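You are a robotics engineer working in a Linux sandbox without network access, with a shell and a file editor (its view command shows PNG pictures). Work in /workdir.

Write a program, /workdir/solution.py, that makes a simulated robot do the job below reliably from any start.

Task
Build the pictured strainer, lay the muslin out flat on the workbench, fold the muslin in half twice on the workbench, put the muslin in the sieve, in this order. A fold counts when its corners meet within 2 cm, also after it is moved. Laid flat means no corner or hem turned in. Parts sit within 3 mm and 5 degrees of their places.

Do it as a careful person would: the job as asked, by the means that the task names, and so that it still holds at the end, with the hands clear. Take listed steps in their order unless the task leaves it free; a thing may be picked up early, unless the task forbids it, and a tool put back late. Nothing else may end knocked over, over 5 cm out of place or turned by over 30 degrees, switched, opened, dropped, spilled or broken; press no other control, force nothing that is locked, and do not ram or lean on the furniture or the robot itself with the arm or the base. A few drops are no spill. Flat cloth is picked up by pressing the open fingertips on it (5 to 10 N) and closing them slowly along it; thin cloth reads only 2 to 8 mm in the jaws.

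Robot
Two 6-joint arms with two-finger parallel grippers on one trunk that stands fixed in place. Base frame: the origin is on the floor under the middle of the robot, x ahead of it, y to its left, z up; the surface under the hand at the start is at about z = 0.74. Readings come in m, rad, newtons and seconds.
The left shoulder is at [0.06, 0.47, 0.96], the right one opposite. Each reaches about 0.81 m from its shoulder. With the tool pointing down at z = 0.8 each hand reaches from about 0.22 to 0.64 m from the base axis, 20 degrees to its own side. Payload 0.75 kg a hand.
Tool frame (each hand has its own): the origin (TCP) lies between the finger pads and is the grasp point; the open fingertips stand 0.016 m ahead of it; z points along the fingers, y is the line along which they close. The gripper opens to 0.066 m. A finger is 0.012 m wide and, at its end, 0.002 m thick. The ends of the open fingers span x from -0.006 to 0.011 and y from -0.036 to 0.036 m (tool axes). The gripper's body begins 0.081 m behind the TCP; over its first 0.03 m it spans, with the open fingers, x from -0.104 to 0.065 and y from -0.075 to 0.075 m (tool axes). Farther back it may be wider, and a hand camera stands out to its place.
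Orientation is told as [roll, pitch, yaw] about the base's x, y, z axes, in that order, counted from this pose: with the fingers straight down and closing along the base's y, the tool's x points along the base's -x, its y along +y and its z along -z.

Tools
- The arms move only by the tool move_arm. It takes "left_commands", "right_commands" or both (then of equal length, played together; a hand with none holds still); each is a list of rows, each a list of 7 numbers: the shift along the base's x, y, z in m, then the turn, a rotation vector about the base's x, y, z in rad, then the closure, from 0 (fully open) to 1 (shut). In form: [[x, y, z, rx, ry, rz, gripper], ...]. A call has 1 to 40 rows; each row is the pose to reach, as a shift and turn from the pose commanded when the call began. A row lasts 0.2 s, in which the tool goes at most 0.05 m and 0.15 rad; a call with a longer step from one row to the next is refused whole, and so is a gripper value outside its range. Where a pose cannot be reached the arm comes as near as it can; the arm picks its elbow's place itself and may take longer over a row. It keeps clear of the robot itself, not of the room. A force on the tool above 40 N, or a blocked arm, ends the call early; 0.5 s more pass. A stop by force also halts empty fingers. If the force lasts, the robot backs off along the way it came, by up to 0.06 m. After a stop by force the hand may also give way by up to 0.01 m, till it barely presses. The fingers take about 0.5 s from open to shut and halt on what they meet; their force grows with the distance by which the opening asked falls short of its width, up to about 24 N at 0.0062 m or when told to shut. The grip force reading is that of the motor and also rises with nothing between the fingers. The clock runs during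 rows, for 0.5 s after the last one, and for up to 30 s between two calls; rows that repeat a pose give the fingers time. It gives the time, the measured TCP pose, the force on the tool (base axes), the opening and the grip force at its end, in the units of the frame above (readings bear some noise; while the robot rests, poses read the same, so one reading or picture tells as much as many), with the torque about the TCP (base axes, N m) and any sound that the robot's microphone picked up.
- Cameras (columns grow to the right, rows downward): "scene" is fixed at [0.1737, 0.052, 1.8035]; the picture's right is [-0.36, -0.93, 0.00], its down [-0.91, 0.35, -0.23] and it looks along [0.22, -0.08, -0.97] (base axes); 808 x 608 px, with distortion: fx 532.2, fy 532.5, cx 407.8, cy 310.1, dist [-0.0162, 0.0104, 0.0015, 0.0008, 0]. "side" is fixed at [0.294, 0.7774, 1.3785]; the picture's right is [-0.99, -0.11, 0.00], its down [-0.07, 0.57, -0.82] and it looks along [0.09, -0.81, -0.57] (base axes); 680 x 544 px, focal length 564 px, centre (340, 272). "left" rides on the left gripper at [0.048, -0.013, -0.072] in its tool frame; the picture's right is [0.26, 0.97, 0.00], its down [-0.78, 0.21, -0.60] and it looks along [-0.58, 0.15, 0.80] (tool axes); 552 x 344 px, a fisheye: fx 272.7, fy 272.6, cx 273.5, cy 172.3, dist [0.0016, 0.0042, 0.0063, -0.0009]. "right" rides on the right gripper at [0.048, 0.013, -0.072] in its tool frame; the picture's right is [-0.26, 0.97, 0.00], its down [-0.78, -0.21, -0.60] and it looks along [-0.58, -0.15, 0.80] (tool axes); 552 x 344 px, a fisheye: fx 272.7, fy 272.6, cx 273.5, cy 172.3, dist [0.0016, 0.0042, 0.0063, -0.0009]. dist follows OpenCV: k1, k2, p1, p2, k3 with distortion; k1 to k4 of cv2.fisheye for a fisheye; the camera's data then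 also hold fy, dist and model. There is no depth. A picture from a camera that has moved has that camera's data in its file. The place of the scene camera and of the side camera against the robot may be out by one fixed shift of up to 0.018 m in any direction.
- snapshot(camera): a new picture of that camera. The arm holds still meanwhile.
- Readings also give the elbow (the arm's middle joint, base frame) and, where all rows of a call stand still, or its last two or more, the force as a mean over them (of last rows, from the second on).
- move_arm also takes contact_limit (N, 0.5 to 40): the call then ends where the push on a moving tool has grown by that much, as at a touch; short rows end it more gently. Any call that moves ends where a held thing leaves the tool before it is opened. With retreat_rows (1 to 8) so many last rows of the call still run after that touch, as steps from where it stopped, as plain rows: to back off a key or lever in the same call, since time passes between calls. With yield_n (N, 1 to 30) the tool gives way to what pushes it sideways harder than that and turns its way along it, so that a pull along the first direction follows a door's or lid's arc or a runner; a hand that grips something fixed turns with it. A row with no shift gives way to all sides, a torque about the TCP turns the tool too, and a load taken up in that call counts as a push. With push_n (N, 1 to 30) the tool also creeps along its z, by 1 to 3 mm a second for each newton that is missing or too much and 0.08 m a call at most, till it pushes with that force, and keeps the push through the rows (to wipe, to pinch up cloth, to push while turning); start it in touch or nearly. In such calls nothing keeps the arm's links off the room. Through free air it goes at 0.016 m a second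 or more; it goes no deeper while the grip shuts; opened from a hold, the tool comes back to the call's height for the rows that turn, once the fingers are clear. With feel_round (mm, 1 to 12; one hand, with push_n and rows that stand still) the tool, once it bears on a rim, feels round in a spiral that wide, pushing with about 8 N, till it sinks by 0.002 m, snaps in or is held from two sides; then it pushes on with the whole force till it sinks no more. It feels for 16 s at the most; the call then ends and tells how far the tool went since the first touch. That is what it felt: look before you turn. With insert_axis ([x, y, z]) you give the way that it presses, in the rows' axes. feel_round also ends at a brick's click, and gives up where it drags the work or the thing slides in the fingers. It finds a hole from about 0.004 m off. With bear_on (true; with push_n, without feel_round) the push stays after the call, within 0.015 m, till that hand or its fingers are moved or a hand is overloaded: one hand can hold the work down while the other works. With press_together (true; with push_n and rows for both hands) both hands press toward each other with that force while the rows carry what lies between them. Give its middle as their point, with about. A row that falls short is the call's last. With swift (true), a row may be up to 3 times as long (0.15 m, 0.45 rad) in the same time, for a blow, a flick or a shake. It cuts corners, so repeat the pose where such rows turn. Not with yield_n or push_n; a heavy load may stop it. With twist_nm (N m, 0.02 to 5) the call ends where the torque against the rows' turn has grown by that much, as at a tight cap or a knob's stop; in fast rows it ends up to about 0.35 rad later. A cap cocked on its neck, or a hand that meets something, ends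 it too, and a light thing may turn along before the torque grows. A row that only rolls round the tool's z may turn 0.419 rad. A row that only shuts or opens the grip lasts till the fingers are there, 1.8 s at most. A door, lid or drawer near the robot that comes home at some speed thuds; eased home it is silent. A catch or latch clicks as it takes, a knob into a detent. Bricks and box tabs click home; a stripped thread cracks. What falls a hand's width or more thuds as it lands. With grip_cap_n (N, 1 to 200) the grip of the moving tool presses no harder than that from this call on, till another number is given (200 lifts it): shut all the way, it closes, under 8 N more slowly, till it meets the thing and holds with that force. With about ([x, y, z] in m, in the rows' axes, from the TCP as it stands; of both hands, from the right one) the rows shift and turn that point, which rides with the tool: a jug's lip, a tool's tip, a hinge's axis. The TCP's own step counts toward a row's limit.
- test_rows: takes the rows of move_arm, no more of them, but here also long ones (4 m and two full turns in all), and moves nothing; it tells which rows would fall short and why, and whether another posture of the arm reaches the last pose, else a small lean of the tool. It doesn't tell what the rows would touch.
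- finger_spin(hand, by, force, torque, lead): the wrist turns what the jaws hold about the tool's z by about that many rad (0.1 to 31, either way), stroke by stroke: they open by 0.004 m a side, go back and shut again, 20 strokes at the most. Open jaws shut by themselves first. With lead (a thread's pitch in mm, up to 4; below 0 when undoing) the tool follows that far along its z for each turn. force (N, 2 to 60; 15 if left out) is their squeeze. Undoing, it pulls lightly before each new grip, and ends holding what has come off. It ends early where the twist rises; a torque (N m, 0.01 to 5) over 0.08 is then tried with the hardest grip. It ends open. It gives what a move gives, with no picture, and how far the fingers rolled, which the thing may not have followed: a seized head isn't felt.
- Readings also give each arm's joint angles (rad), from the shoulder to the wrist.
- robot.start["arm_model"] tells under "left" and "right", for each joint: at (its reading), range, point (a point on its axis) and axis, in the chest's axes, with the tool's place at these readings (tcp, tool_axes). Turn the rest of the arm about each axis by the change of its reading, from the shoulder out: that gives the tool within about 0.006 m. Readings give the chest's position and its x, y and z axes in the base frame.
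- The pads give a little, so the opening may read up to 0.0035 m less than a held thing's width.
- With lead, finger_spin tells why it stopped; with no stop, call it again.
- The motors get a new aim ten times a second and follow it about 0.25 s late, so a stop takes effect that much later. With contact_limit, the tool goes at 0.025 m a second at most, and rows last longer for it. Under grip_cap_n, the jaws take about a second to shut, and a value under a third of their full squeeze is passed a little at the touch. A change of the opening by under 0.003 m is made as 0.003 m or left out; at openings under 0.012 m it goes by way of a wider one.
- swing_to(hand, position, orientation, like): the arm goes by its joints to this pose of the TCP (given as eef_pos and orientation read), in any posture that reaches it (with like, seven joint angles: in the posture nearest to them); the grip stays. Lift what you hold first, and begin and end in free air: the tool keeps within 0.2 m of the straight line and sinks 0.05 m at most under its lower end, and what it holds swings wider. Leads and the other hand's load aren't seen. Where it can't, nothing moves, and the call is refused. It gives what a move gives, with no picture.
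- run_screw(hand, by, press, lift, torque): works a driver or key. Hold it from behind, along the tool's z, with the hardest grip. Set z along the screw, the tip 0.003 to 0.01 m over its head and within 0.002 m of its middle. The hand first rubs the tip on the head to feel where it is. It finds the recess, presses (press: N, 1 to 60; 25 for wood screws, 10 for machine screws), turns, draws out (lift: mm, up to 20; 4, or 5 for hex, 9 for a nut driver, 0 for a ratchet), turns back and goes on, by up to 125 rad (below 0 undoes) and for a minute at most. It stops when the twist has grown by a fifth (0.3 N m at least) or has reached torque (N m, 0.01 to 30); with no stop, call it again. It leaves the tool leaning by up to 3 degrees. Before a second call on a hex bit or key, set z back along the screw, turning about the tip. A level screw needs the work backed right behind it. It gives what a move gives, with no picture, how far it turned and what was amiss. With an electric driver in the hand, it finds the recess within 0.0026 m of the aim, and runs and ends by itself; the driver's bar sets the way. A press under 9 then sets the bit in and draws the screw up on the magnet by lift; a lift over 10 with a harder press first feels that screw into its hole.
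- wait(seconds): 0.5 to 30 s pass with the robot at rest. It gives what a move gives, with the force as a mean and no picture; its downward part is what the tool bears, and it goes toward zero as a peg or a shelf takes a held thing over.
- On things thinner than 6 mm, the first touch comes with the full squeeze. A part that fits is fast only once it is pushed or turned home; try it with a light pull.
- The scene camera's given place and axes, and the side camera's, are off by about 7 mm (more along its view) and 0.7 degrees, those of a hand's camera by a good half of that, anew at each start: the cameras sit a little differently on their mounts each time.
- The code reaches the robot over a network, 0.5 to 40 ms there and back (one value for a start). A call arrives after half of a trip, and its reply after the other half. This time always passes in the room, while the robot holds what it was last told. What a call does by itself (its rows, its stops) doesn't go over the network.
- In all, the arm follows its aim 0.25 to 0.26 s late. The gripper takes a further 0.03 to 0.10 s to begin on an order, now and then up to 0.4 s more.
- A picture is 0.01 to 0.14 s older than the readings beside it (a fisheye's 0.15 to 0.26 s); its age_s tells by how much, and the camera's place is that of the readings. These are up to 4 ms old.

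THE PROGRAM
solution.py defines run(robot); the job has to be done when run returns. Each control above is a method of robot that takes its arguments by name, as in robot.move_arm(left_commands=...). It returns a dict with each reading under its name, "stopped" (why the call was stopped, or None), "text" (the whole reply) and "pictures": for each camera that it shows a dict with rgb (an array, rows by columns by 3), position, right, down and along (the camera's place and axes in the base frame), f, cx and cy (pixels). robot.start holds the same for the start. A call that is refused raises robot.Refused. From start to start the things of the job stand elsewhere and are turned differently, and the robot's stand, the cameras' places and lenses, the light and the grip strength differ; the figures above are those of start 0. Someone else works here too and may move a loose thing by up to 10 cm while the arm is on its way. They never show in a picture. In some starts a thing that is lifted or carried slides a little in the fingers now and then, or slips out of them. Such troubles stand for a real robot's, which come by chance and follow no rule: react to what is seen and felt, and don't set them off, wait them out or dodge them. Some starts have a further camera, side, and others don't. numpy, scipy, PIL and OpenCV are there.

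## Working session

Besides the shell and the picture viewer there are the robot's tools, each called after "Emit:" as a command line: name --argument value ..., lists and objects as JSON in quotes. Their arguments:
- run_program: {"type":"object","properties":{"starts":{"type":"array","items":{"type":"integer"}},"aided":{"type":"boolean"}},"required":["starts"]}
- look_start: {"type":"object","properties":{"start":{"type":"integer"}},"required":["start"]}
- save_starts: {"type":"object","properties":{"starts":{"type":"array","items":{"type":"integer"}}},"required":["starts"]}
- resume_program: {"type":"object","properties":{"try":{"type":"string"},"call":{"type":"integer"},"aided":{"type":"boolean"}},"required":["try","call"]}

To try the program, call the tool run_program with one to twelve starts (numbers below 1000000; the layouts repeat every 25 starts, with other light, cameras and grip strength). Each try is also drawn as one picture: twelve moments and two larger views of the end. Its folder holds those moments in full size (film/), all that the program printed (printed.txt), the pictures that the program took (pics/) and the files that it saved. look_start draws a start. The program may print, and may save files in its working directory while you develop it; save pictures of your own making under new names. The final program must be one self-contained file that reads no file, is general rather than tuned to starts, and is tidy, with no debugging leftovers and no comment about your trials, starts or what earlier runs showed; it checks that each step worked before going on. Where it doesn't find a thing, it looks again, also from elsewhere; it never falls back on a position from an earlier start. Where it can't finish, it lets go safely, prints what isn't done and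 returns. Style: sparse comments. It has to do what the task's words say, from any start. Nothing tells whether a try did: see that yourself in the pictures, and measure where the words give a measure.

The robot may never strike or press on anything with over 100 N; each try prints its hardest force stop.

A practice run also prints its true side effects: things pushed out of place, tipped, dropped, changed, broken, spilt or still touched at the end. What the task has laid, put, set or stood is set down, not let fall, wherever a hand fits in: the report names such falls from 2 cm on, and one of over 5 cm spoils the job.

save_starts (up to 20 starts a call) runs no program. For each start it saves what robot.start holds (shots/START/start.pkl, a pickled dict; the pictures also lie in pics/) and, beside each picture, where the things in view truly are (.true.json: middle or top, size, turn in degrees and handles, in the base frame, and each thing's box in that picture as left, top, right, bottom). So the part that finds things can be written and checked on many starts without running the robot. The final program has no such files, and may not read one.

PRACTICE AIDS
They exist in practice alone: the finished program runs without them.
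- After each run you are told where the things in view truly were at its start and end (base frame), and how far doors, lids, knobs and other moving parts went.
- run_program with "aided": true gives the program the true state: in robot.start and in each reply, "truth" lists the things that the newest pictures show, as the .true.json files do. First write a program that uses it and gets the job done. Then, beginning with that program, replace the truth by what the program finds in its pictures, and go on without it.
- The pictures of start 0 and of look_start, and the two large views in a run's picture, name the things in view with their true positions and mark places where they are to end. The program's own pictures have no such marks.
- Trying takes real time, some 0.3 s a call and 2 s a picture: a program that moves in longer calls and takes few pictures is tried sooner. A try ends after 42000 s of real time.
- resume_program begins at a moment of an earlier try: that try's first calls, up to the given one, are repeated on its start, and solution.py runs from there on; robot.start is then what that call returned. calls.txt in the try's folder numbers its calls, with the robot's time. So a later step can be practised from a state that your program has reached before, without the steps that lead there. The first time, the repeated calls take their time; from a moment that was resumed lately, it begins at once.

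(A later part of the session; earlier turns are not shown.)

```bash
cd /workdir && cat src/base.py src/arm.py
```

```text
import time

import cv2
import numpy as np
from scipy import ndimage, optimize
from scipy.spatial.transform import Rotation

BENCH = 0.74
TIP = 0.016
GAPE = 0.066
UP = np.array([0.0, 0.0, 1.0])
DOWN = np.diag([-1.0, 1.0, -1.0])


class Failure(Exception):
    pass


def unit(v):
    v = np.asarray(v, float)
    return v / np.maximum(np.linalg.norm(v, axis=-1, keepdims=True), 1e-12)


def norm(v):
    return np.linalg.norm(v, axis=-1)


def rot(v):
    return Rotation.from_rotvec(v).as_matrix()


def rotvec(R):
    return Rotation.from_matrix(R).as_rotvec()


def rotz(a):
    return rot([0.0, 0.0, a])


def wrap(a, period=2 * np.pi):
    return (a + period / 2) % period - period / 2


def heading(v):
    return np.arctan2(v[1], v[0])


def toward(a):
    return np.array([np.cos(a), np.sin(a)])


def at(xy, z):
    xy = np.asarray(xy, float)
    return np.concatenate([xy[..., :2], np.broadcast_to(z, xy.shape[:-1])[..., None]], -1)


def frame(R, p):
    T = np.eye(4)
    T[:3, :3], T[:3, 3] = R, p
    return T


def apply(T, points):
    return np.asarray(points, float) @ T[:3, :3].T + T[:3, 3]


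inv = np.linalg.inv


class View:
    """A picture with its lens and its camera's pose."""

    def __init__(self, data):
        self.rgb = np.ascontiguousarray(data['rgb'])
        self.h, self.w = self.rgb.shape[:2]
        axes = np.array([data['right'], data['down'], data['along']], float).T
        self.pose = frame(Rotation.from_matrix(axes).as_matrix(), data['position'])
        self.f = np.array([data['f'], data.get('fy', data['f'])], float)
        self.c = np.array([data['cx'], data['cy']], float)
        self.fisheye = data.get('model') == 'fisheye'
        self.dist = np.asarray(data.get('dist', np.zeros(5)), float)

    @property
    def eye(self):
        return self.pose[:3, 3]

    def _bend(self, xy):
        k1, k2, p1, p2, k3 = self.dist
        x, y = xy[..., 0], xy[..., 1]
        r2 = np.minimum(x * x + y * y, 2.0)
        g = 1 + r2 * (k1 + r2 * (k2 + r2 * k3))
        return np.stack([x * g + 2 * p1 * x * y + p2 * (r2 + 2 * x * x),
                         y * g + p1 * (r2 + 2 * y * y) + 2 * p2 * x * y], -1)

    def _gain(self, angle):
        a, k = angle * angle, self.dist
        return 1 + a * (k[0] + a * (k[1] + a * (k[2] + a * k[3])))

    def lens(self, q):
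        if self.fisheye:
            r = np.maximum(np.hypot(q[..., 0], q[..., 1]), 1e-9)
            angle = np.minimum(np.arctan2(r, q[..., 2]), 1.6)
            xy = q[..., :2] * (angle * self._gain(angle) / r)[..., None]
        else:
            xy = self._bend(q[..., :2] / np.maximum(q[..., 2:], 1e-3))
        return xy * self.f + self.c

    def project(self, points):
        return self.lens((np.asarray(points, float) - self.eye) @ self.pose[:3, :3])

    def rays(self, pixels):
        seen = (np.asarray(pixels, float) - self.c) / self.f
        if self.fisheye:
            r = np.maximum(norm(seen), 1e-9)
            angle = r
            for _ in range(6):
                angle = r / self._gain(angle)
            q = np.concatenate([seen * (np.sin(angle) / r)[..., None], np.cos(angle)[..., None]], -1)
        else:
            xy = seen
            for _ in range(6):
                xy = xy + seen - self._bend(xy)
            q = unit(at(xy, 1.0))
        return q @ self.pose[:3, :3].T

    def ground(self, pixels, z):
        d = self.rays(pixels)
        return self.eye + d * ((z - self.eye[2]) / np.minimum(d[..., 2], -1e-3))[..., None]

    def inside(self, pixels, margin=2):
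        u, v = pixels[..., 0], pixels[..., 1]
        return (u > margin) & (v > margin) & (u < self.w - 1 - margin) & (v < self.h - 1 - margin)


def sample(image, pixels, border=cv2.BORDER_REPLICATE):
    """Bilinear values of an image at a 2-d array of pixels."""
    pixels = np.asarray(pixels, np.float32)
    return cv2.remap(image, pixels, None, cv2.INTER_LINEAR, borderMode=border)


class Plan:
    """A raster over a level plane; rows run along -x and columns along -y."""

    def __init__(self, low, high, step):
        self.high, self.step = np.asarray(high, float), step
        self.shape = tuple(np.round((self.high - low) / step).astype(int))

    def world(self, cells):
        return self.high - np.asarray(cells, float)[..., ::-1] * self.step

    def cell(self, xy):
        return ((self.high - np.asarray(xy, float)[..., :2]) / self.step)[..., ::-1]

    def grid(self):
        return self.world(np.stack(np.meshgrid(np.arange(self.shape[1]), np.arange(self.shape[0])), -1))

    def draw(self, view, z, image=None):
        image = view.rgb if image is None else image
        return sample(image, view.project(at(self.grid(), z)), cv2.BORDER_CONSTANT)


HAND = 0.2
UPPER, FORE, KINK = np.hypot(0.06, 0.3), 0.3, np.arctan2(0.06, 0.3)
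LOW = np.array([-2.9, -1.7, 0.45, -2.9, -1.7, -2.9])
HIGH = np.array([2.9, 1.19, 2.95, 2.9, 2.1, 2.9])
STICTION = np.array([3.0, 18.0, 7.0, 1.0, 4.0, 3.5]) * 1e-3
STIFFNESS = np.array([60.0, 150.0, 330.0, 30.0, 60.0, 30.0])
PAD = np.array([0.0025, 0.0, 0.0])


def spin(axis, a):
    c, s = np.cos(a), np.sin(a)
    return np.array([[c, 0, s], [0, 1, 0], [-s, 0, c]] if axis == 1 else [[c, -s, 0], [s, c, 0], [0, 0, 1]])


def between(A, B, t):
    return frame(rot(t * rotvec(B[:3, :3] @ A[:3, :3].T)) @ A[:3, :3], A[:3, 3] + t * (B[:3, 3] - A[:3, 3]))


def apart(A, B):
    return norm(B[:3, 3] - A[:3, 3]), norm(rotvec(B[:3, :3] @ A[:3, :3].T))


def shifted(T, d):
    return frame(T[:3, :3], T[:3, 3] + d)


class Arm:
    """One arm's kinematics and state. Poses are those of the pads' middle, with the joints' errors taken out."""

    def __init__(self, name, start):
        self.name, self.side = name, 1 if name == 'left' else -1
        self.shoulder = np.array(start['arm_model'][name]['point'][1]) + start['chest position']
        self.errors = np.zeros(6)
        self.read(start)
        self.aim, self.synced = self.told, False
        self.bias, self.stiction, self.drag = np.array([0, 0.005, 0.002, 0, 0.001, 0]), STICTION.copy(), np.zeros(6)
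        self.grip = float(np.clip(1 - self.width / GAPE, 0, 1))
        self.mount = self.nominal = inv(self.pose) @ View(start['pictures'][name]).pose

    def read(self, reply):
        n, s = self.name, -self.side
        self.told = told = frame(Rotation.from_euler('xyz', reply[n + '_orientation']).as_matrix() @ DOWN, reply[n + '_eef_pos'])
        joints = np.array(reply[n + '_joint angles'])[[0, 1, 3, 4, 5, 6]] * [s, 1, 1, s, 1, s]
        self.q = self.ik(shifted(told, told[:3, :3] @ PAD), joints)
        if np.abs(self.q - joints).max() > 0.02:
            self.q = joints
        self.force = np.array(reply[n + '_force'])
        self.width = reply[n + '_width']

    def chain(self, q):
        """Shoulder, elbow and wrist points, and the tool's pose."""
        R = spin(2, q[0]) @ spin(1, q[1])
        elbow = self.shoulder + R @ [0.06, 0.0, 0.3]
        R = R @ spin(1, q[2])
        wrist = elbow + FORE * R[:, 2]
        R = R @ spin(2, q[3]) @ spin(1, q[4]) @ spin(2, q[5])
        return np.array([self.shoulder, elbow, wrist]), frame(R, wrist + R @ (PAD + [0, 0, HAND]))

    def fk(self, q):
        return self.chain(q)[1]

    def ik(self, T, near=None):
        near = np.zeros(6) if near is None else near
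        w = apply(T, -PAD - [0, 0, HAND]) - self.shoulder
        bend = np.arccos(np.clip((w @ w - UPPER ** 2 - FORE ** 2) / (2 * UPPER * FORE), -1, 1))
        lift = np.arctan2(np.hypot(w[0], w[1]), w[2]) - np.arctan2(FORE * np.sin(bend), UPPER + FORE * np.cos(bend))
        M = (spin(2, heading(w)) @ spin(1, lift + bend)).T @ T[:3, :3]
        pitch, roll = np.arccos(np.clip(M[2, 2], -1, 1)), np.arctan2(M[1, 2], M[0, 2])
        if abs(wrap(roll - near[3])) > np.pi / 2:
            pitch, roll = -pitch, roll + np.pi
        roll = near[3] + wrap(roll - near[3])
        twist = heading(((spin(2, roll) @ spin(1, pitch)).T @ M)[:, 0])
        return np.array([heading(w), lift - KINK, bend + KINK, roll, pitch, near[5] + wrap(twist - near[5])])

    def reaches(self, T, margin=0.0):
        q = self.ik(T) - self.errors
        return bool(np.all(q > LOW + margin) and np.all(q < HIGH - margin) and (q[4] > 0.3 or abs(np.sin(q[3]) * np.sin(q[4])) < 0.04))

    def awkward(self, R, p):
        """A cost for each of many poses: infinite out of range, and growing as the wrist straightens out of the arm's plane."""
        w = p - R @ (PAD + [0, 0, HAND]) - self.shoulder
        bend = np.arccos(np.clip((norm(w) ** 2 - UPPER ** 2 - FORE ** 2) / (2 * UPPER * FORE), -1, 1))
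        lift = np.arctan2(norm(w[:, :2]), w[:, 2]) - np.arctan2(FORE * np.sin(bend), UPPER + FORE * np.cos(bend))
        out = at(unit(w[:, :2]), 0.0)
        forearm = np.sin(lift + bend)[:, None] * out + np.cos(lift + bend)[:, None] * UP
        across = np.cross(UP, out)
        aside, under, along = (np.sum(R[:, :, 2] * axis, -1) for axis in (across, np.cross(across, forearm), forearm))
        pitch, roll = np.arccos(np.clip(along, -1, 1)), np.abs(np.arctan2(aside, under))
        fine = (lift - KINK - self.errors[1] < HIGH[1]) & (pitch < HIGH[4] - 0.1) & (((pitch > 0.38) & (roll < 1.45)) | (np.abs(aside) < 0.012))
        return np.where(fine, np.maximum(0.6 - pitch, 0) + 0.3 * np.maximum(roll - 0.8, 0), np.inf)

    @property
    def pose(self):
        return self.fk(self.q + self.errors)

    @property
    def p(self):
        return self.pose[:3, 3]

    @property
    def tip(self):
        return apply(self.pose, [0, 0, TIP])

    def sag(self, q):
        """How far the command must lead the joints against gravity."""
        joints, T = self.chain(q)
        out = np.hypot(*(np.vstack([joints, T[:3, 3]]) - self.shoulder)[:, :2].T)
        hand = 0.65 * out[2] + 0.35 * out[3]
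        return -np.array([0, 0.032 * out[1] + 0.013 * out[2] + 0.04 * hand, 0.006 * out[2] + 0.018 * hand - 0.024 * out[1], 0, 0, 0])

    def strain(self, q, force):
        """How far the command must lead the joints for the hand to push with a force."""
        torque = np.array([(self.fk(q + d) - self.fk(q))[:3, 3] @ force for d in np.eye(6) * 1e-6]) / 1e-6
        return torque / STIFFNESS

    def lose_aim(self):
        """After a row fell short the commanded pose can only be guessed from the joints."""
        C = self.fk(self.q + self.sag(self.q) + self.bias + 0.5 * self.stiction * self.drag)
        self.aim, self.synced = shifted(C, -C[:3, :3] @ PAD), False

    def commands(self, poses, forces=None):
        """What to command so that the hand passes through these poses; also the joints' last goals and directions."""
        q, drag, out = self.q, np.zeros(6), []
        lead = self.ik(shifted(self.aim, self.aim[:3, :3] @ PAD), q) - q - self.sag(q) - self.bias
        lead = np.clip(lead, -self.stiction, self.stiction)
        for k, T in enumerate(poses):
            goal = self.ik(T, q + self.errors) - self.errors
            moving = np.abs(goal - q) > 0.001
            drag, q = np.where(moving, np.sign(goal - q), drag), np.where(moving, goal, q)
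            c = q + self.sag(q) + self.bias + np.where(drag == 0, lead, self.stiction * drag)
            C = self.fk(c if forces is None else c + self.strain(q, forces[k]))
            out.append(shifted(C, -C[:3, :3] @ PAD))
        return out, q, drag

    def learn(self, start, goal, drag, gain):
        """Updates the friction model from where the joints came to rest in free air."""
        miss = gain * np.clip(goal - self.q, -0.6 * STICTION - 0.002, 0.6 * STICTION + 0.002) * (drag != 0)
        turned = (drag * self.drag < 0) * np.where(np.abs(goal - start) < 0.06, 0.5, 0.3)
        self.stiction = np.clip(self.stiction + turned * drag * miss, 0.4 * STICTION, 1.7 * STICTION)
        self.bias = np.clip(self.bias + (1 - turned) * miss, -0.01 - STICTION, 0.01 + STICTION)

    def bearing(self, p):
        return heading(np.asarray(p)[:2] - self.shoulder[:2])

    def hold(self, tip, yaw=None, lean=0.0, most=1.3):
        """Pose with the fingertips at a point and the closing line level, leaning out no more than the reach needs."""
        yaw = self.bearing(tip) if yaw is None else yaw
        out = 1.0 if abs(wrap(yaw - self.bearing(tip))) <= np.pi / 2 else -1.0
        for a in np.arange(lean, max(most, lean) + 0.001, 0.03):
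            R = spin(2, yaw) @ spin(1, -out * a) @ DOWN
            T = frame(R, tip - TIP * R[:, 2])
            if self.reaches(T):
                break
        return T

    def body(self, q):
        """Balls that cover the arm and hand: middles and radii."""
        joints, T = self.chain(q)
        t = np.linspace(0, 1, 7)[:, None]
        hand = [[0, 0, 0], [0, 0, -0.05], [0, 0, -0.1], [0, 0, -0.15], [-0.08, 0, -0.1], [0.05, 0, -0.085],
                [0, 0.055, -0.1], [0, -0.055, -0.1]]
        balls = np.vstack([joints[0] + t * (joints[1] - joints[0]), joints[1] + t * (joints[2] - joints[1]), apply(T, hand)])
        return balls, np.array([0.06] * 7 + [0.045] * 7 + [0.02, 0.04, 0.055, 0.05, 0.04, 0.025, 0.03, 0.03])

    def hides(self, eye, points, q=None):
        """Which points the arm hides from an eye."""
        balls, radii = self.body(self.q + self.errors if q is None else q)
        ray = np.asarray(points) - eye
        t = np.clip((balls - eye) @ ray.T / np.sum(ray * ray, -1), 0, 1)
        return np.any(norm(eye + t[..., None] * ray - balls[:, None]) < radii[:, None], 0)


class Rig:
    """Moves the arms and takes pictures."""

    def __init__(self, robot):
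        self.robot = robot
        self.left, self.right = self.arms = Arm('left', robot.start), Arm('right', robot.start)
        self.scene_pose = None

    def other(self, arm):
        return self.left if arm is self.right else self.right

    def take(self, reply):
        for arm in self.arms:
            arm.read(reply)
        return reply

    def play(self, plans, grips=None, forces=None, gain=0.8, **options):
        """Plays one pose a row for each arm in plans; grips and forces give its closures and pushes by row."""
        grips, forces = grips or {}, forces or {}
        aims = {arm: arm.commands(poses, forces.get(arm)) for arm, poses in plans.items()}
        ways = {arm: [arm.aim, *aims[arm][0]] for arm in plans}
        starts = {arm: arm.q for arm in plans}
        rows = {arm: [] for arm in plans}
        for i in range(len(next(iter(plans.values())))):
            steps = [apart(*way[i:i + 2]) for way in ways.values()]
            n = int(np.ceil(max(max(d / 0.049, w / 0.147, 1e-3) for d, w in steps) / (3 if options.get('swift') else 1)))
            for arm, way in ways.items():
                grip = grips[arm][i] if arm in grips else arm.grip
                rows[arm] += [(between(way[i], way[i + 1], j / n), grip) for j in range(1, n + 1)]
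        reply = self.send(rows, options)
        for arm, (_, goal, drag) in aims.items():
            if arm.synced and arm not in forces:
                arm.learn(starts[arm], goal, drag, gain)
            arm.drag = np.where(drag == 0, arm.drag, drag)
        return reply

    def send(self, rows, options):
        for k in range(0, len(next(iter(rows.values()))), 40):
            part = {arm.name + '_commands': [[*map(float, (T - arm.aim)[:3, 3]), *map(float, rotvec(T[:3, :3] @ arm.aim[:3, :3].T)),
                                              float(grip)] for T, grip in way[k:k + 40]] for arm, way in rows.items()}
            reply = self.take(self.robot.move_arm(**part, **options))
            for arm, way in rows.items():
                arm.aim, arm.grip = way[k:k + 40][-1]
                if reply['stopped']:
                    arm.aim, arm.synced = arm.told, False
                elif arm.name + ' hand out of reach' in reply['text']:
                    arm.lose_aim()
            if reply['stopped']:
                break
        return reply

    def swing(self, arm, T):
        """Goes to a pose by an absolute command, so that the commanded pose is known again."""
        aim = arm.commands([T])[0][0]
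        q = arm.ik(T) * [-arm.side, 1, 1, -arm.side, 1, -arm.side]
        angles = Rotation.from_matrix(aim[:3, :3] @ DOWN).as_euler('xyz')
        self.take(self.robot.swing_to(hand=arm.name, position=aim[:3, 3].tolist(), orientation=angles.tolist(),
                                      like=np.insert(q, 2, 0.0).tolist()))
        arm.aim, arm.synced = aim, True

    def press(self, goals, newtons, rows=3):
        """Pushes straight down with hands that bear on something at about these poses."""
        forces = -UP * np.linspace(0, newtons, rows + 1)[1:, None]
        return self.play({arm: [T] * rows for arm, T in goals.items()}, forces={arm: forces for arm in goals})

    def move(self, paths, step=0.04, grip=None, rest=0, **options):
        """Leads each arm in paths through its poses; the arms pass them together and ease into the last."""
        paths = {arm: [arm.pose, *poses] for arm, poses in paths.items()}
        count = len(next(iter(paths.values())))
        spans = [max(max(d / step, w / 0.125, 1e-6) for d, w in (apart(*p[i:i + 2]) for p in paths.values()))
                 for i in range(count - 1)]
        marks = np.r_[0, np.cumsum(spans)]
        ease = [e for e in (0.5, 0.12) if e < 0.7 * marks[-1] and e * step > 0.002]
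        top = marks[-1] - (ease[0] if ease else 0)
        times = [*np.linspace(0, top, int(np.ceil(top)) + 1)[1:], *(marks[-1] - np.array([*ease[1:], 0] if ease else []))]
        times += [marks[-1]] * rest
        index = np.clip(np.searchsorted(marks, times) - 1, 0, count - 2)
        plans = {arm: [between(p[i], p[i + 1], (t - marks[i]) / spans[i]) for i, t in zip(index, times)]
                 for arm, p in paths.items()}
        return self.play(plans, None if grip is None else {arm: [grip] * len(times) for arm in plans}, **options)

    def go(self, arm, *poses, **options):
        return self.move({arm: poses}, **options)

    def ease_down(self, arm, goal):
        """Comes down to a pose so that every joint arrives turning as it would on the further way down."""
        q = arm.ik(goal, arm.q)
        turn = arm.ik(shifted(goal, -0.012 * UP), q) - q
        turn += np.where(turn < -1e-4, -0.007, 0.007)
        return self.play({arm: [arm.fk(q - turn * t) for t in (1, 1, 1, 0.8, 0.6, 0.4, 0.25, 0.13, 0.05, 0)]}, gain=0.55)

    def settle(self, goals, within=0.001, tries=3):
        """Corrects what is left between the hands and their goals."""
        for _ in range(tries):
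            off = {arm: [T] for arm, T in goals.items() if apart(arm.pose, T)[0] > within or apart(arm.pose, T)[1] > 12 * within}
            if not off:
                break
            self.move(off)

    def jaws(self, widths, rows=1, **options):
        """Opens or shuts hands to these widths, evenly over so many rows."""
        ramps = {arm: np.linspace(arm.grip, np.clip(1 - w / GAPE, 0, 1), rows + 1)[1:] for arm, w in widths.items()}
        return self.send({arm: [(arm.aim, g) for g in ramp] for arm, ramp in ramps.items()}, options)

    def wait(self, seconds):
        return self.take(self.robot.wait(seconds=seconds))

    def look(self, arm=None):
        """A picture from a hand's camera or the scene camera, with the camera's calibrated pose."""
        name = arm.name if arm else 'scene'
        view = View(self.robot.snapshot(camera=name)['pictures'][name])
        if arm:
            view.pose = arm.pose @ arm.mount
        elif self.scene_pose is not None:
            view.pose = self.scene_pose
        return view
```

```bash
cd /workdir && cat src/reach.py src/cloth.py src/job.py src/fold.py
```

```text
# The hand as boxes in the tool's frame: fingers, knuckles, rail, both camera mounts and wrist.
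HAND_BOXES = np.array([[[-0.011, -0.024, -0.025], [0.011, 0.024, -0.005]], [[-0.022, -0.05, -0.081], [0.022, 0.05, -0.03]],
                       [[-0.037, -0.075, -0.115], [0.037, 0.075, -0.081]], [[0.0, -0.028, -0.1], [0.066, 0.028, -0.06]],
                       [[-0.108, -0.03, -0.14], [0.0, 0.03, -0.078]], [[-0.04, -0.045, -0.24], [0.04, 0.045, -0.115]]])
HAND_CORNERS = np.array([[box[i, 0], box[j, 1], box[k, 2]] for box in HAND_BOXES for i in (0, 1) for j in (0, 1) for k in (0, 1)])
HAND_POINTS = np.vstack([np.stack(np.meshgrid(*(np.linspace(a, b, int((b - a) / 0.035) + 2) for a, b in box.T)), -1).reshape(-1, 3)
                         for box in HAND_BOXES])


def tilted(yaw, tilt):
    """Orientations with the fingers turned by yaw about the vertical and then swung out by the level vector tilt."""
    yaw, tilt = np.atleast_1d(yaw), np.atleast_2d(tilt)
    return rot(at(tilt[:, ::-1] * [1, -1], 0.0)) @ rot(yaw[:, None] * UP) @ DOWN


def yaw_and_tilt(T):
    tilt = unit(T[:2, 2]) * np.arccos(np.clip(-T[2, 2], -1, 1))
    return heading(DOWN @ tilted(0.0, tilt)[0].T @ -T[:3, 0]), tilt


def tip_of(T):
    return apply(T, [0, 0, TIP])


def span_at(height):
    """How far out from the shoulder the wrist gets at a height above it."""
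    steep = HIGH[1] + KINK - 0.02
    drop = UPPER * np.cos(steep) - height
    hanging = UPPER * np.sin(steep) + np.sqrt(np.maximum(FORE ** 2 - drop ** 2, 0))
    return np.where(drop > 0.04, hanging, np.sqrt(np.maximum(0.596 ** 2 - height ** 2, 0)))


def gap_to(T, points):
    local = apply(inv(T), points[norm(points - T[:3, 3]) < 0.3])[:, None]
    beyond = np.maximum(HAND_BOXES[:, 0] - local, local - HAND_BOXES[:, 1])
    return (norm(np.maximum(beyond, 0)) + np.minimum(beyond.max(-1), 0)).min(initial=1.0)


def clearance(T, points):
    """How far a hand stays from the bench, from the robot's own stand and from some points."""
    x, _, z = apply(T, HAND_CORNERS[8:]).T
    return min(gap_to(T, points), z.min() - BENCH + 0.004, np.maximum(x - 0.172, z - 0.89).min())


def forearm(arm, T):
    elbow, wrist = arm.chain(arm.ik(T))[0][1:]
    return elbow + np.linspace(0, 1, 9)[:, None] * (wrist - elbow)


def arms_gap(arm, T, other, S):
    if norm(T[:3, 3] - S[:3, 3]) > 0.5:
        return 1.0
    mine, its = forearm(arm, T), forearm(other, S)
    return min(gap_to(T, apply(S, HAND_POINTS)), gap_to(T, its) - 0.04, gap_to(S, mine) - 0.04, norm(mine[:, None] - its).min() - 0.08)


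class Wish:
    """A place for the fingertips with the yaw and tilt that would suit best; level keeps the closing line level."""

    def __init__(self, tip, yaw, tilt, level=False, last=None, freedom=1.2, flip=False):
        self.tip, self.yaw, self.tilt = tip, yaw, np.asarray(tilt, float)
        self.level, self.last, self.freedom, self.flip = level, last, freedom, flip


class Hands:
    """Leads the fingertips along paths, turning and leaning the hands as reach and obstacles demand."""

    def __init__(self, rig, obstacles):
        self.rig, self.obstacles = rig, obstacles

    def options(self, arm, wish):
        """Poses for a wish with their costs and shortfalls, the cheapest first."""
        bearing, yaw, tilt = arm.bearing(wish.tip), wish.yaw, wish.tilt
        step = 0.1 if wish.level else 0.2
        yaws = yaw + step * np.arange(-int(wish.freedom / step), int(wish.freedom / step) + 1)
        yaws = np.r_[yaws, [bearing] * int(abs(yaw - bearing) < wish.freedom), *[yaws + a for a in (-np.pi, np.pi) if wish.flip]]
        yaws = yaws[np.abs(yaws - bearing) < 2.8]
        if wish.level:
            yaws, leans = (g.ravel() for g in np.meshgrid(yaws, np.arange(-0.95, 0.96, 0.05)))
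            tilts = toward(yaws).T * leans[:, None]
        else:
            tilts = [lean * toward(bearing + np.arange(-1.2, 1.21, 0.2)).T for lean in np.arange(0.1, 1.7, 0.1)]
            tilts += [tilt + r * toward(np.arange(8) * np.pi / 4).T for r in (0.1, 0.25)]
            tilts = np.vstack([tilt, [0, 0], *tilts] + ([wish.last[1]] if wish.last else []))
            yaws, tilts = np.repeat(yaws, len(tilts)), np.tile(tilts, (len(yaws), 1))
        R = tilted(yaws, tilts)
        pads = wish.tip - TIP * R[:, :, 2] + 0.005 * np.abs(R[:, 2, :1]) * UP
        wrist = pads - R @ (PAD + [0, 0, HAND]) - arm.shoulder
        short = np.maximum(norm(wrist[:, :2]) - span_at(wrist[:, 2]), 0)
        pads -= short[:, None] * at(unit(wrist[:, :2]), 0.0)
        cost = np.abs(wrap(yaws - yaw, np.pi)) + 0.6 * (np.abs(yaws - yaw) > np.pi / 2) + norm(tilts - tilt) + 100 * short + arm.awkward(R, pads)
        if wish.last:
            cost += 0.5 * np.abs(yaws - wish.last[0]) + 0.7 * norm(tilts - wish.last[1])
        return [(cost[i], frame(R[i], pads[i]), short[i]) for i in np.argsort(cost)[:400] if np.isfinite(cost[i])]

    def pick(self, arm, options, beside, weight):
        """The best option, given where the other hand is: its cost, pose, shortfall and room."""
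        best = None
        for cost, T, short in options:
            if best and cost > best[0]:
                break
            if arm.reaches(T):
                room = clearance(T, self.obstacles)
                cost += 40 * max(0.012 - room, 0) + 300 * max(-room, 0) + 3 * (room <= 0)
                if beside is not None and (best is None or cost < best[0]):
                    cost += weight * max(0.018 - arms_gap(arm, T, self.rig.other(arm), beside), 0)
                if best is None or cost < best[0]:
                    best = cost, T, short, room
        if best is None:
            raise Failure('a place is out of reach')
        return best

    def stances(self, wishes, strict=False):
        """Poses for one or both hands that keep clear of things and of each other."""
        options = {arm: self.options(arm, wish) for arm, wish in wishes.items()}
        poses = {arm: arm.pose for arm in self.rig.arms if arm not in wishes}
        for weight in (0, 8, 25, 200) if len(wishes) > 1 else (200,):
            picks = {}
            for arm in wishes:
                picks[arm] = self.pick(arm, options[arm], poses.get(self.rig.other(arm)), weight)
                poses[arm] = picks[arm][1]
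            gap = arms_gap(self.rig.left, poses[self.rig.left], self.rig.right, poses[self.rig.right])
            if gap > 0.015:
                break
        self.cost = sum(pick[0] for pick in picks.values())
        self.why = gap, [p[2:] for p in picks.values()]
        if strict and (gap < 0.008 or any(short > 0.003 or room < 0.001 for _, _, short, room in picks.values())):
            raise Failure('a place is out of reach')
        return {arm: poses[arm] for arm in wishes}

    def route(self, routes, starts=None):
        """Each route lists places for the fingertips and ends in a pose; gives poses in which the hands turn evenly on the way."""
        starts = starts or {arm: arm.pose for arm in routes}
        places = {arm: np.array([tip_of(starts[arm]), *way, tip_of(T)]) for arm, (way, T) in routes.items()}
        marks = np.r_[0, np.cumsum(np.max([norm(np.diff(p, axis=0)) for p in places.values()], 0) + 1e-6)]
        times = np.concatenate([np.linspace(a, b, int(np.ceil((b - a) / 0.04)) + 1)[1:] for a, b in zip(marks, marks[1:])])[:-1]

        def attitude(arm, T):
            yaw, tilt = yaw_and_tilt(T)
            return np.r_[arm.bearing(T[:3, 3]) + wrap(yaw - arm.bearing(T[:3, 3])), tilt]

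        ends = {arm: (attitude(arm, starts[arm]), attitude(arm, T)) for arm, (_, T) in routes.items()}
        paths = {arm: [starts[arm]] for arm in routes}
        for t in times:
            share, wishes = np.clip(1.4 * t / marks[-1] - 0.15, 0, 1), {}
            for arm, (first, final) in ends.items():
                now, last = first + share * (final - first), attitude(arm, paths[arm][-1])
                tip = np.array([np.interp(t, marks, c) for c in places[arm].T])
                wishes[arm] = Wish(tip, now[0], now[1:], last=(last[0], last[1:]))
            for arm, T in self.stances(wishes).items():
                paths[arm].append(T)
        return {arm: [*path[1:], routes[arm][1]] for arm, path in paths.items()}

    def travel(self, routes, step=0.04, **options):
        return self.rig.move(self.route(routes), step, **options)


SIDE = 0.26


def cross(a, b):
    return a[..., 0] * b[..., 1] - a[..., 1] * b[..., 0]


def creamy(view):
    """How much each pixel looks like the muslin rather than the bench, the wood or the robot."""
    a, b, light = tints(view).transpose(2, 0, 1)
    return ramp(a, 0.04, 0.18) * ramp(a - 0.5 * b, 0.44, 0.36) * ramp(light - 3 * b, -1.1, -0.7)


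class Corner:
    """A point of a silhouette with the direction into the cloth, the angle the line turns by, and how true a corner it looks."""

    def __init__(self, p, inward, turn=np.pi / 2, trueness=1.0):
        self.p, self.inward, self.turn, self.trueness = p, inward, turn, trueness


class Patch:
    """The muslin's silhouette on the bench, as a closed line of evenly spaced points."""

    STEP = 0.001

    def __init__(self, plan, mask):
        self.plan, self.mask = plan, mask
        self.area = mask.sum() * plan.step ** 2
        rim = max(cv2.findContours(mask.astype(np.uint8), cv2.RETR_EXTERNAL, cv2.CHAIN_APPROX_NONE)[0], key=len)[:, 0]
        rim = ndimage.gaussian_filter1d(plan.world(rim), 1.5, axis=0, mode='wrap')
        rim = np.vstack([rim, rim[:1]])
        run = np.r_[0, np.cumsum(norm(np.diff(rim, axis=0)))]
        marks = np.arange(0, run[-1], self.STEP)
        self.rim = np.stack([np.interp(marks, run, rim[:, k]) for k in (0, 1)], -1)
        if cross(self.rim, np.roll(self.rim, -1, 0)).sum() < 0:
            self.rim = self.rim[::-1]
        self.middle = plan.world(np.argwhere(mask).mean(0)[::-1])

    def corners(self, span=0.02, least=0.55):
        n = int(span / self.STEP)
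        back, ahead = np.roll(self.rim, n, 0) - self.rim, np.roll(self.rim, -n, 0) - self.rim
        turn = np.arctan2(cross(-back, ahead), np.sum(-back * ahead, -1))
        found = []
        for i in np.flatnonzero((turn == ndimage.maximum_filter1d(turn, 2 * n - 5, mode='wrap')) & (turn > least)):
            inward = unit(unit(back[i]) + unit(ahead[i]))
            near = self.rim[(i + np.arange(-45, 46)) % len(self.rim)] - self.rim[i]
            wedge = np.abs(near @ inward - np.abs(cross(near, inward))) / np.sqrt(2)
            found.append(Corner(self.rim[i], inward, turn[i], float(np.exp(-wedge.mean() / 0.005))))
        return found

    def box(self):
        """Corners of the least rectangle round the silhouette, anticlockwise."""
        points = cv2.boxPoints(cv2.minAreaRect(np.float32(self.rim * 1000))).astype(float) / 1000
        return points if cross(points[1] - points[0], points[2] - points[1]) > 0 else points[::-1]


class Job:
    def __init__(self, robot):
        self.rig = Rig(robot)
        self.left, self.right = self.rig.arms
        self.stand = self.board = None

    def rest(self, arm):
        return frame(rotz(arm.side * 0.2) @ DOWN, [0.22, arm.side * 0.55, 1.1])

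    def park(self, *arms):
        arms = [arm for arm in arms or self.rig.arms if apart(arm.pose, self.rest(arm))[0] > 0.03 or not arm.synced]
        paths = {arm: [shifted(arm.pose, max(1.0 - arm.p[2], 0) * UP), self.rest(arm)] for arm in arms if arm.synced or arm.p[2] < 0.97}
        if paths:
            self.rig.move(paths, step=0.048)
        for arm in arms:
            if not arm.synced:
                self.rig.swing(arm, self.rest(arm))

    def calibrate(self):
        for _ in range(3):
            self.park()
            self.rig.scene_pose = None
            scene = self.rig.look()
            stand, seen = find_stand(scene)
            if seen < 0.45:
                continue
            survey = Survey(self.rig, scene, stand)
            for arm in self.rig.arms:
                good = survey.calibrate(arm)
                self.park(arm)
                if not good:
                    break
            else:
                self.stand, self.board = survey.part(0, survey.x), survey.part(1, survey.x)
                self.survey = survey
                return
        raise Failure('the drip stand was not found')


INSET = 0.008


class Folder:
    def __init__(self, job):
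        self.job, self.rig = job, job.rig
        self.left, self.right = job.rig.arms
        self.bench = job.board @ inv(BOARD_FROM_STAND)
        self.yaw = heading(self.bench[:, 0])
        self.ahead, self.leftward = self.bench[:2, 0], self.bench[:2, 1]
        self.plan = Plan(self.bench[:2, 3] + [-0.34, -0.66], self.bench[:2, 3] + [0.28, -0.02], 0.001)
        self.near, self.far, self.edge, self.end = -0.232, 0.17, -0.12, -0.55
        u, w = self.local(self.plan.grid()).transpose(2, 0, 1)
        self.zone = (u > self.near) & (u < self.far) & (w < self.edge) & (w > self.end)
        self.hands = Hands(self.rig, self.obstacles())
        self.side = SIDE
        self.e = {}
        self.home = self.choose_home()

    def world(self, uw):
        return apply(self.bench, at(uw, 0.0))[..., :2]

    def local(self, xy):
        return apply(inv(self.bench), at(xy, 0.0))[..., :2]

    def obstacles(self):
        tall = SEAT - BOARD + SIEVE_TALL
        strainer = [square(SIEVE, z, STEP, n=16).points for z in (tall, tall - 0.024, tall - 0.048, 0.02)]
        strainer += [[[a * 0.1, b * 0.1, z] for a in (-1, 1) for b in (-1, 1) for z in np.arange(0.03, 0.11, 0.015)]]
        around = [line([-0.161, -0.03, z], [-0.161, 0.15, z], UP, STEP, 10).points for z in (0.05, 0.09, 0.125) if not getattr(self.job, 'built', 0)] + [line([self.near, self.end, 0.045], [self.far, self.end, 0.045], UP, STEP, 30).points,
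                  line([-0.18, -0.06, 0.012], [-0.18, 0.18, 0.012], UP, STEP, 16).points]
        around += [line([self.far + 0.02 + 0.3 * z, self.end, z], [self.far + 0.02 + 0.3 * z, 0.1, z], UP, STEP, 40).points for z in (0.05, 0.12, 0.19, 0.26)]
        return np.vstack([apply(self.job.stand, np.vstack(strainer)), apply(self.bench, np.vstack(around))])

    def choose_home(self):
        """Where the muslin's near left corner is to lie, so that both hands get to their places."""
        u, w = np.meshgrid(np.arange(self.near + 0.018, -0.16, 0.004), np.arange(self.end + self.side + 0.06, self.edge - 0.022, 0.004))
        A = self.world(np.stack([u, w], -1).reshape(-1, 2))
        needs = ((self.left, 0, 0.72), (self.left, self.side * self.ahead, 0.8), (self.left, -0.5 * self.side * self.leftward, 0.775),
                 (self.right, self.side * self.ahead, 0.7))
        spare = np.min([reach - norm(A + d - arm.shoulder[:2]) for arm, d, reach in needs], 0)
        return A[np.argmax(np.minimum(spare, 0.01) - 0.1 * norm(A - self.world([-0.19, -0.19])))]

    def see(self, tag=''):
        view = self.rig.look(None, tag)
        mask = (self.plan.draw(view, BENCH + 0.003, creamy(view)) > 0.5) & self.zone
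        mask = cv2.morphologyEx(mask.astype(np.uint8), cv2.MORPH_OPEN, np.ones((3, 3), np.uint8))
        labels, n = ndimage.label(mask)
        if n == 0:
            return None
        return Patch(self.plan, ndimage.binary_fill_holes(labels == 1 + np.argmax(np.bincount(labels.ravel())[1:])))

    def see_corner(self, arm, corner):
        """The corner as the hand's camera shows it from close above, or None."""
        view, plan = self.rig.look(arm, 'above'), Plan(corner.p - 0.06, corner.p + 0.06, 0.0005)
        blind = plan.draw(view, BENCH + 0.002, 1 - fingers(view)) == 0
        mask = (plan.draw(view, BENCH + 0.002, creamy(view)) > 0.5) & ~blind
        labels, n = ndimage.label(cv2.morphologyEx(mask.astype(np.uint8), cv2.MORPH_OPEN, np.ones((3, 3), np.uint8)))
        if n == 0:
            return None
        patch = Patch(plan, labels == 1 + np.argmax(np.bincount(labels.ravel())[1:]))
        room = ndimage.distance_transform_edt(~blind) * plan.step
        found = [c for c in patch.corners(0.012, 0.4) if norm(c.p - corner.p) < 0.02 and c.inward @ corner.inward > 0.5
                 and sample(room.astype(np.float32), plan.cell(c.p)[None, None])[0, 0] > 0.002]
        best = min(found, key=lambda c: norm(c.p - corner.p) - 0.01 * c.turn, default=None)
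        return best and Corner(best.p, unit(best.inward + corner.inward), corner.turn, corner.trueness)

    def wish(self, arm, xy, height, closing=None, level=False, lean=0.25):
        """Fingertips over a place, closing along a direction, and leaning away from the other hand."""
        bearing = arm.bearing(xy)
        facing = heading(toward(bearing) - 0.5 * arm.side * self.leftward)
        yaw = bearing if closing is None else facing + wrap(heading(closing) - np.pi / 2 - facing, np.pi)
        if arm.width < 0.012 and arm.grip == 1 and closing is not None:
            now = arm.bearing(arm.p) + wrap(yaw_and_tilt(arm.pose)[0] - arm.bearing(arm.p))
            return Wish(at(xy, BENCH + height), now + wrap(yaw - now, np.pi), lean * toward(yaw), level)
        return Wish(at(xy, BENCH + height), yaw, lean * toward(yaw), level)

    def visit(self, poses, height=0.07, **options):
        """Takes empty hands to poses, over the top of whatever is in the way."""
        routes = {}
        for arm, T in poses.items():
            a, b = arm.tip, tip_of(T)
            path = self.local(a + np.linspace(0, 1, 20)[:, None] * (b - a))
            z = BENCH + (0.22 if np.any((path[:, 1] > -0.15) & (path[:, 0] > -0.2)) and norm(b - a) > 0.06 else height)
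            routes[arm] = [at(a, max(a[2], z)), at(b, max(b[2], z))], T
        return self.hands.travel(routes, 0.048, **options)

    def withdraw(self, *arms):
        spots = {self.left: self.world([-0.27, 0.03]), self.right: self.world([-0.17, -0.6])}
        poses = self.hands.stances({arm: self.wish(arm, spots[arm], 0.25) for arm in arms})
        self.visit(poses, 0.1)
        for arm in arms:
            if not arm.synced:
                self.rig.swing(arm, poses[arm])

    def aim(self, T, corner, depth):
        """T shifted to where the inner finger is to press near a corner, and the closing line into the cloth."""
        e = T[:2, 1] * np.sign(T[:2, 1] @ corner.inward + 1e-9)
        return shifted(T, at(corner.p + depth * unit(corner.inward + e) - tip_of(T)[:2], 0.0)), at(e, 0.0)

    def grasps(self, corners, closing, depth, most=0.8):
        wishes = {}
        for arm, c in corners.items():
            turn = 0.0 if closing is None else np.clip(wrap(heading(closing) - heading(c.inward), np.pi), -most, most)
            wishes[arm] = self.wish(arm, c.p + depth * toward(heading(c.inward) + turn / 2), 0, toward(heading(c.inward) + turn), True)
            wishes[arm].flip = True
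        return {arm: self.aim(T, corners[arm], depth) for arm, T in self.hands.stances(wishes, True).items()}

    def pinch(self, corners, closing, depth=0.03, spare=0.008, follow=1.0, force=7.0, roll=0.0, look=True):
        """Pinches a corner with each hand; gives the hands that hold cloth."""
        rig, gap = self.rig, depth + spare
        grasps = self.grasps(corners, closing, depth)
        self.visit({arm: shifted(T, 0.03 * UP - 0.02 * at(T[:2, 2], 0.0) - gap / 2 * e) for arm, (T, e) in grasps.items()}, grip=0.2)
        for arm, corner in corners.items():
            T, e = grasps[arm] = self.aim(grasps[arm][0], (look and self.see_corner(arm, corner)) or corner, depth)
            R = rot(-roll * np.cross(UP, e)) @ T[:3, :3]
            grasps[arm] = frame(R, tip_of(T) - TIP * R[:, 2]), e
        self.e = {**self.e, **{arm: e for arm, (T, e) in grasps.items()}}
        rig.move({arm: [shifted(T, 0.02 * UP - gap / 2 * e), shifted(T, 0.004 * UP - gap / 2 * e)] for arm, (T, e) in grasps.items()}, 0.02, grip=1 - gap / GAPE)
        push = np.r_[0, 0.5, np.ones(9), 0.3][:, None] * -force * UP
        shut = np.r_[0, 0, 0, np.linspace(0, 1, 7)[1:], 1, 1, 1]
        rig.play({arm: [shifted(T, (follow * s - 1) * gap / 2 * e) for s in shut] for arm, (T, e) in grasps.items()},
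                 {arm: 1 - (1 - shut) * gap / GAPE for arm in grasps}, {arm: push for arm in grasps})
        if any(arm.grip < 1 for arm in grasps):
            rig.jaws({arm: 0 for arm in grasps}, 2)
        self.pinched = {arm: arm.p - T[:3, 3] - (follow - 1) * gap / 2 * e for arm, (T, e) in grasps.items()}
        return [arm for arm in grasps if arm.width > 0.0008]

    def lead(self, starts, way, track, closing, step=0.04, **options):
        """Leads each hand along a track of distances from its start along a way, and heights."""
        d, h = track[-1]
        ends = self.hands.stances({arm: self.wish(arm, p + d * way, h, closing, h < 0.03) for arm, p in starts.items()})
        return self.hands.travel({arm: ([at(p + d * way, BENCH + h) for d, h in track[:-1]], ends[arm]) for arm, p in starts.items()}, step, **options)

    def hoist(self, places, height, closing):
        """Lifts the held cloth to hang over some places, and lets it come to rest."""
        ends = self.hands.stances({arm: self.wish(arm, p, height, closing) for arm, p in places.items()})
        self.hands.travel({arm: ([at(arm.tip, BENCH + 0.03), at(0.7 * arm.tip[:2] + 0.3 * p, BENCH + 0.75 * height)], ends[arm])
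                           for arm, p in places.items()}, 0.035, rest=3)
        return all(arm.width > 0.0008 for arm in places)

    def lay(self, ends, way, length, drag=0.03, height=0.004):
        """Draws hanging cloth out on the bench along a way, until the hands are at their ends."""
        if not self.hoist({arm: p - (length + drag) * way for arm, p in ends.items()}, length + 0.025, way):
            return False
        self.see('hang');side(self.rig);report(self, 'hang')
        self.lead(ends, way, [(-length - drag + 0.01, length + 0.003), (-length + 0.015, length - 0.025), (-0.3 * length, 0.33 * length),
                              (-0.02, 0.015 + 0.6 * height), (0, height)], way, 0.03)
        return all(arm.width > 0.0008 for arm in ends)
```

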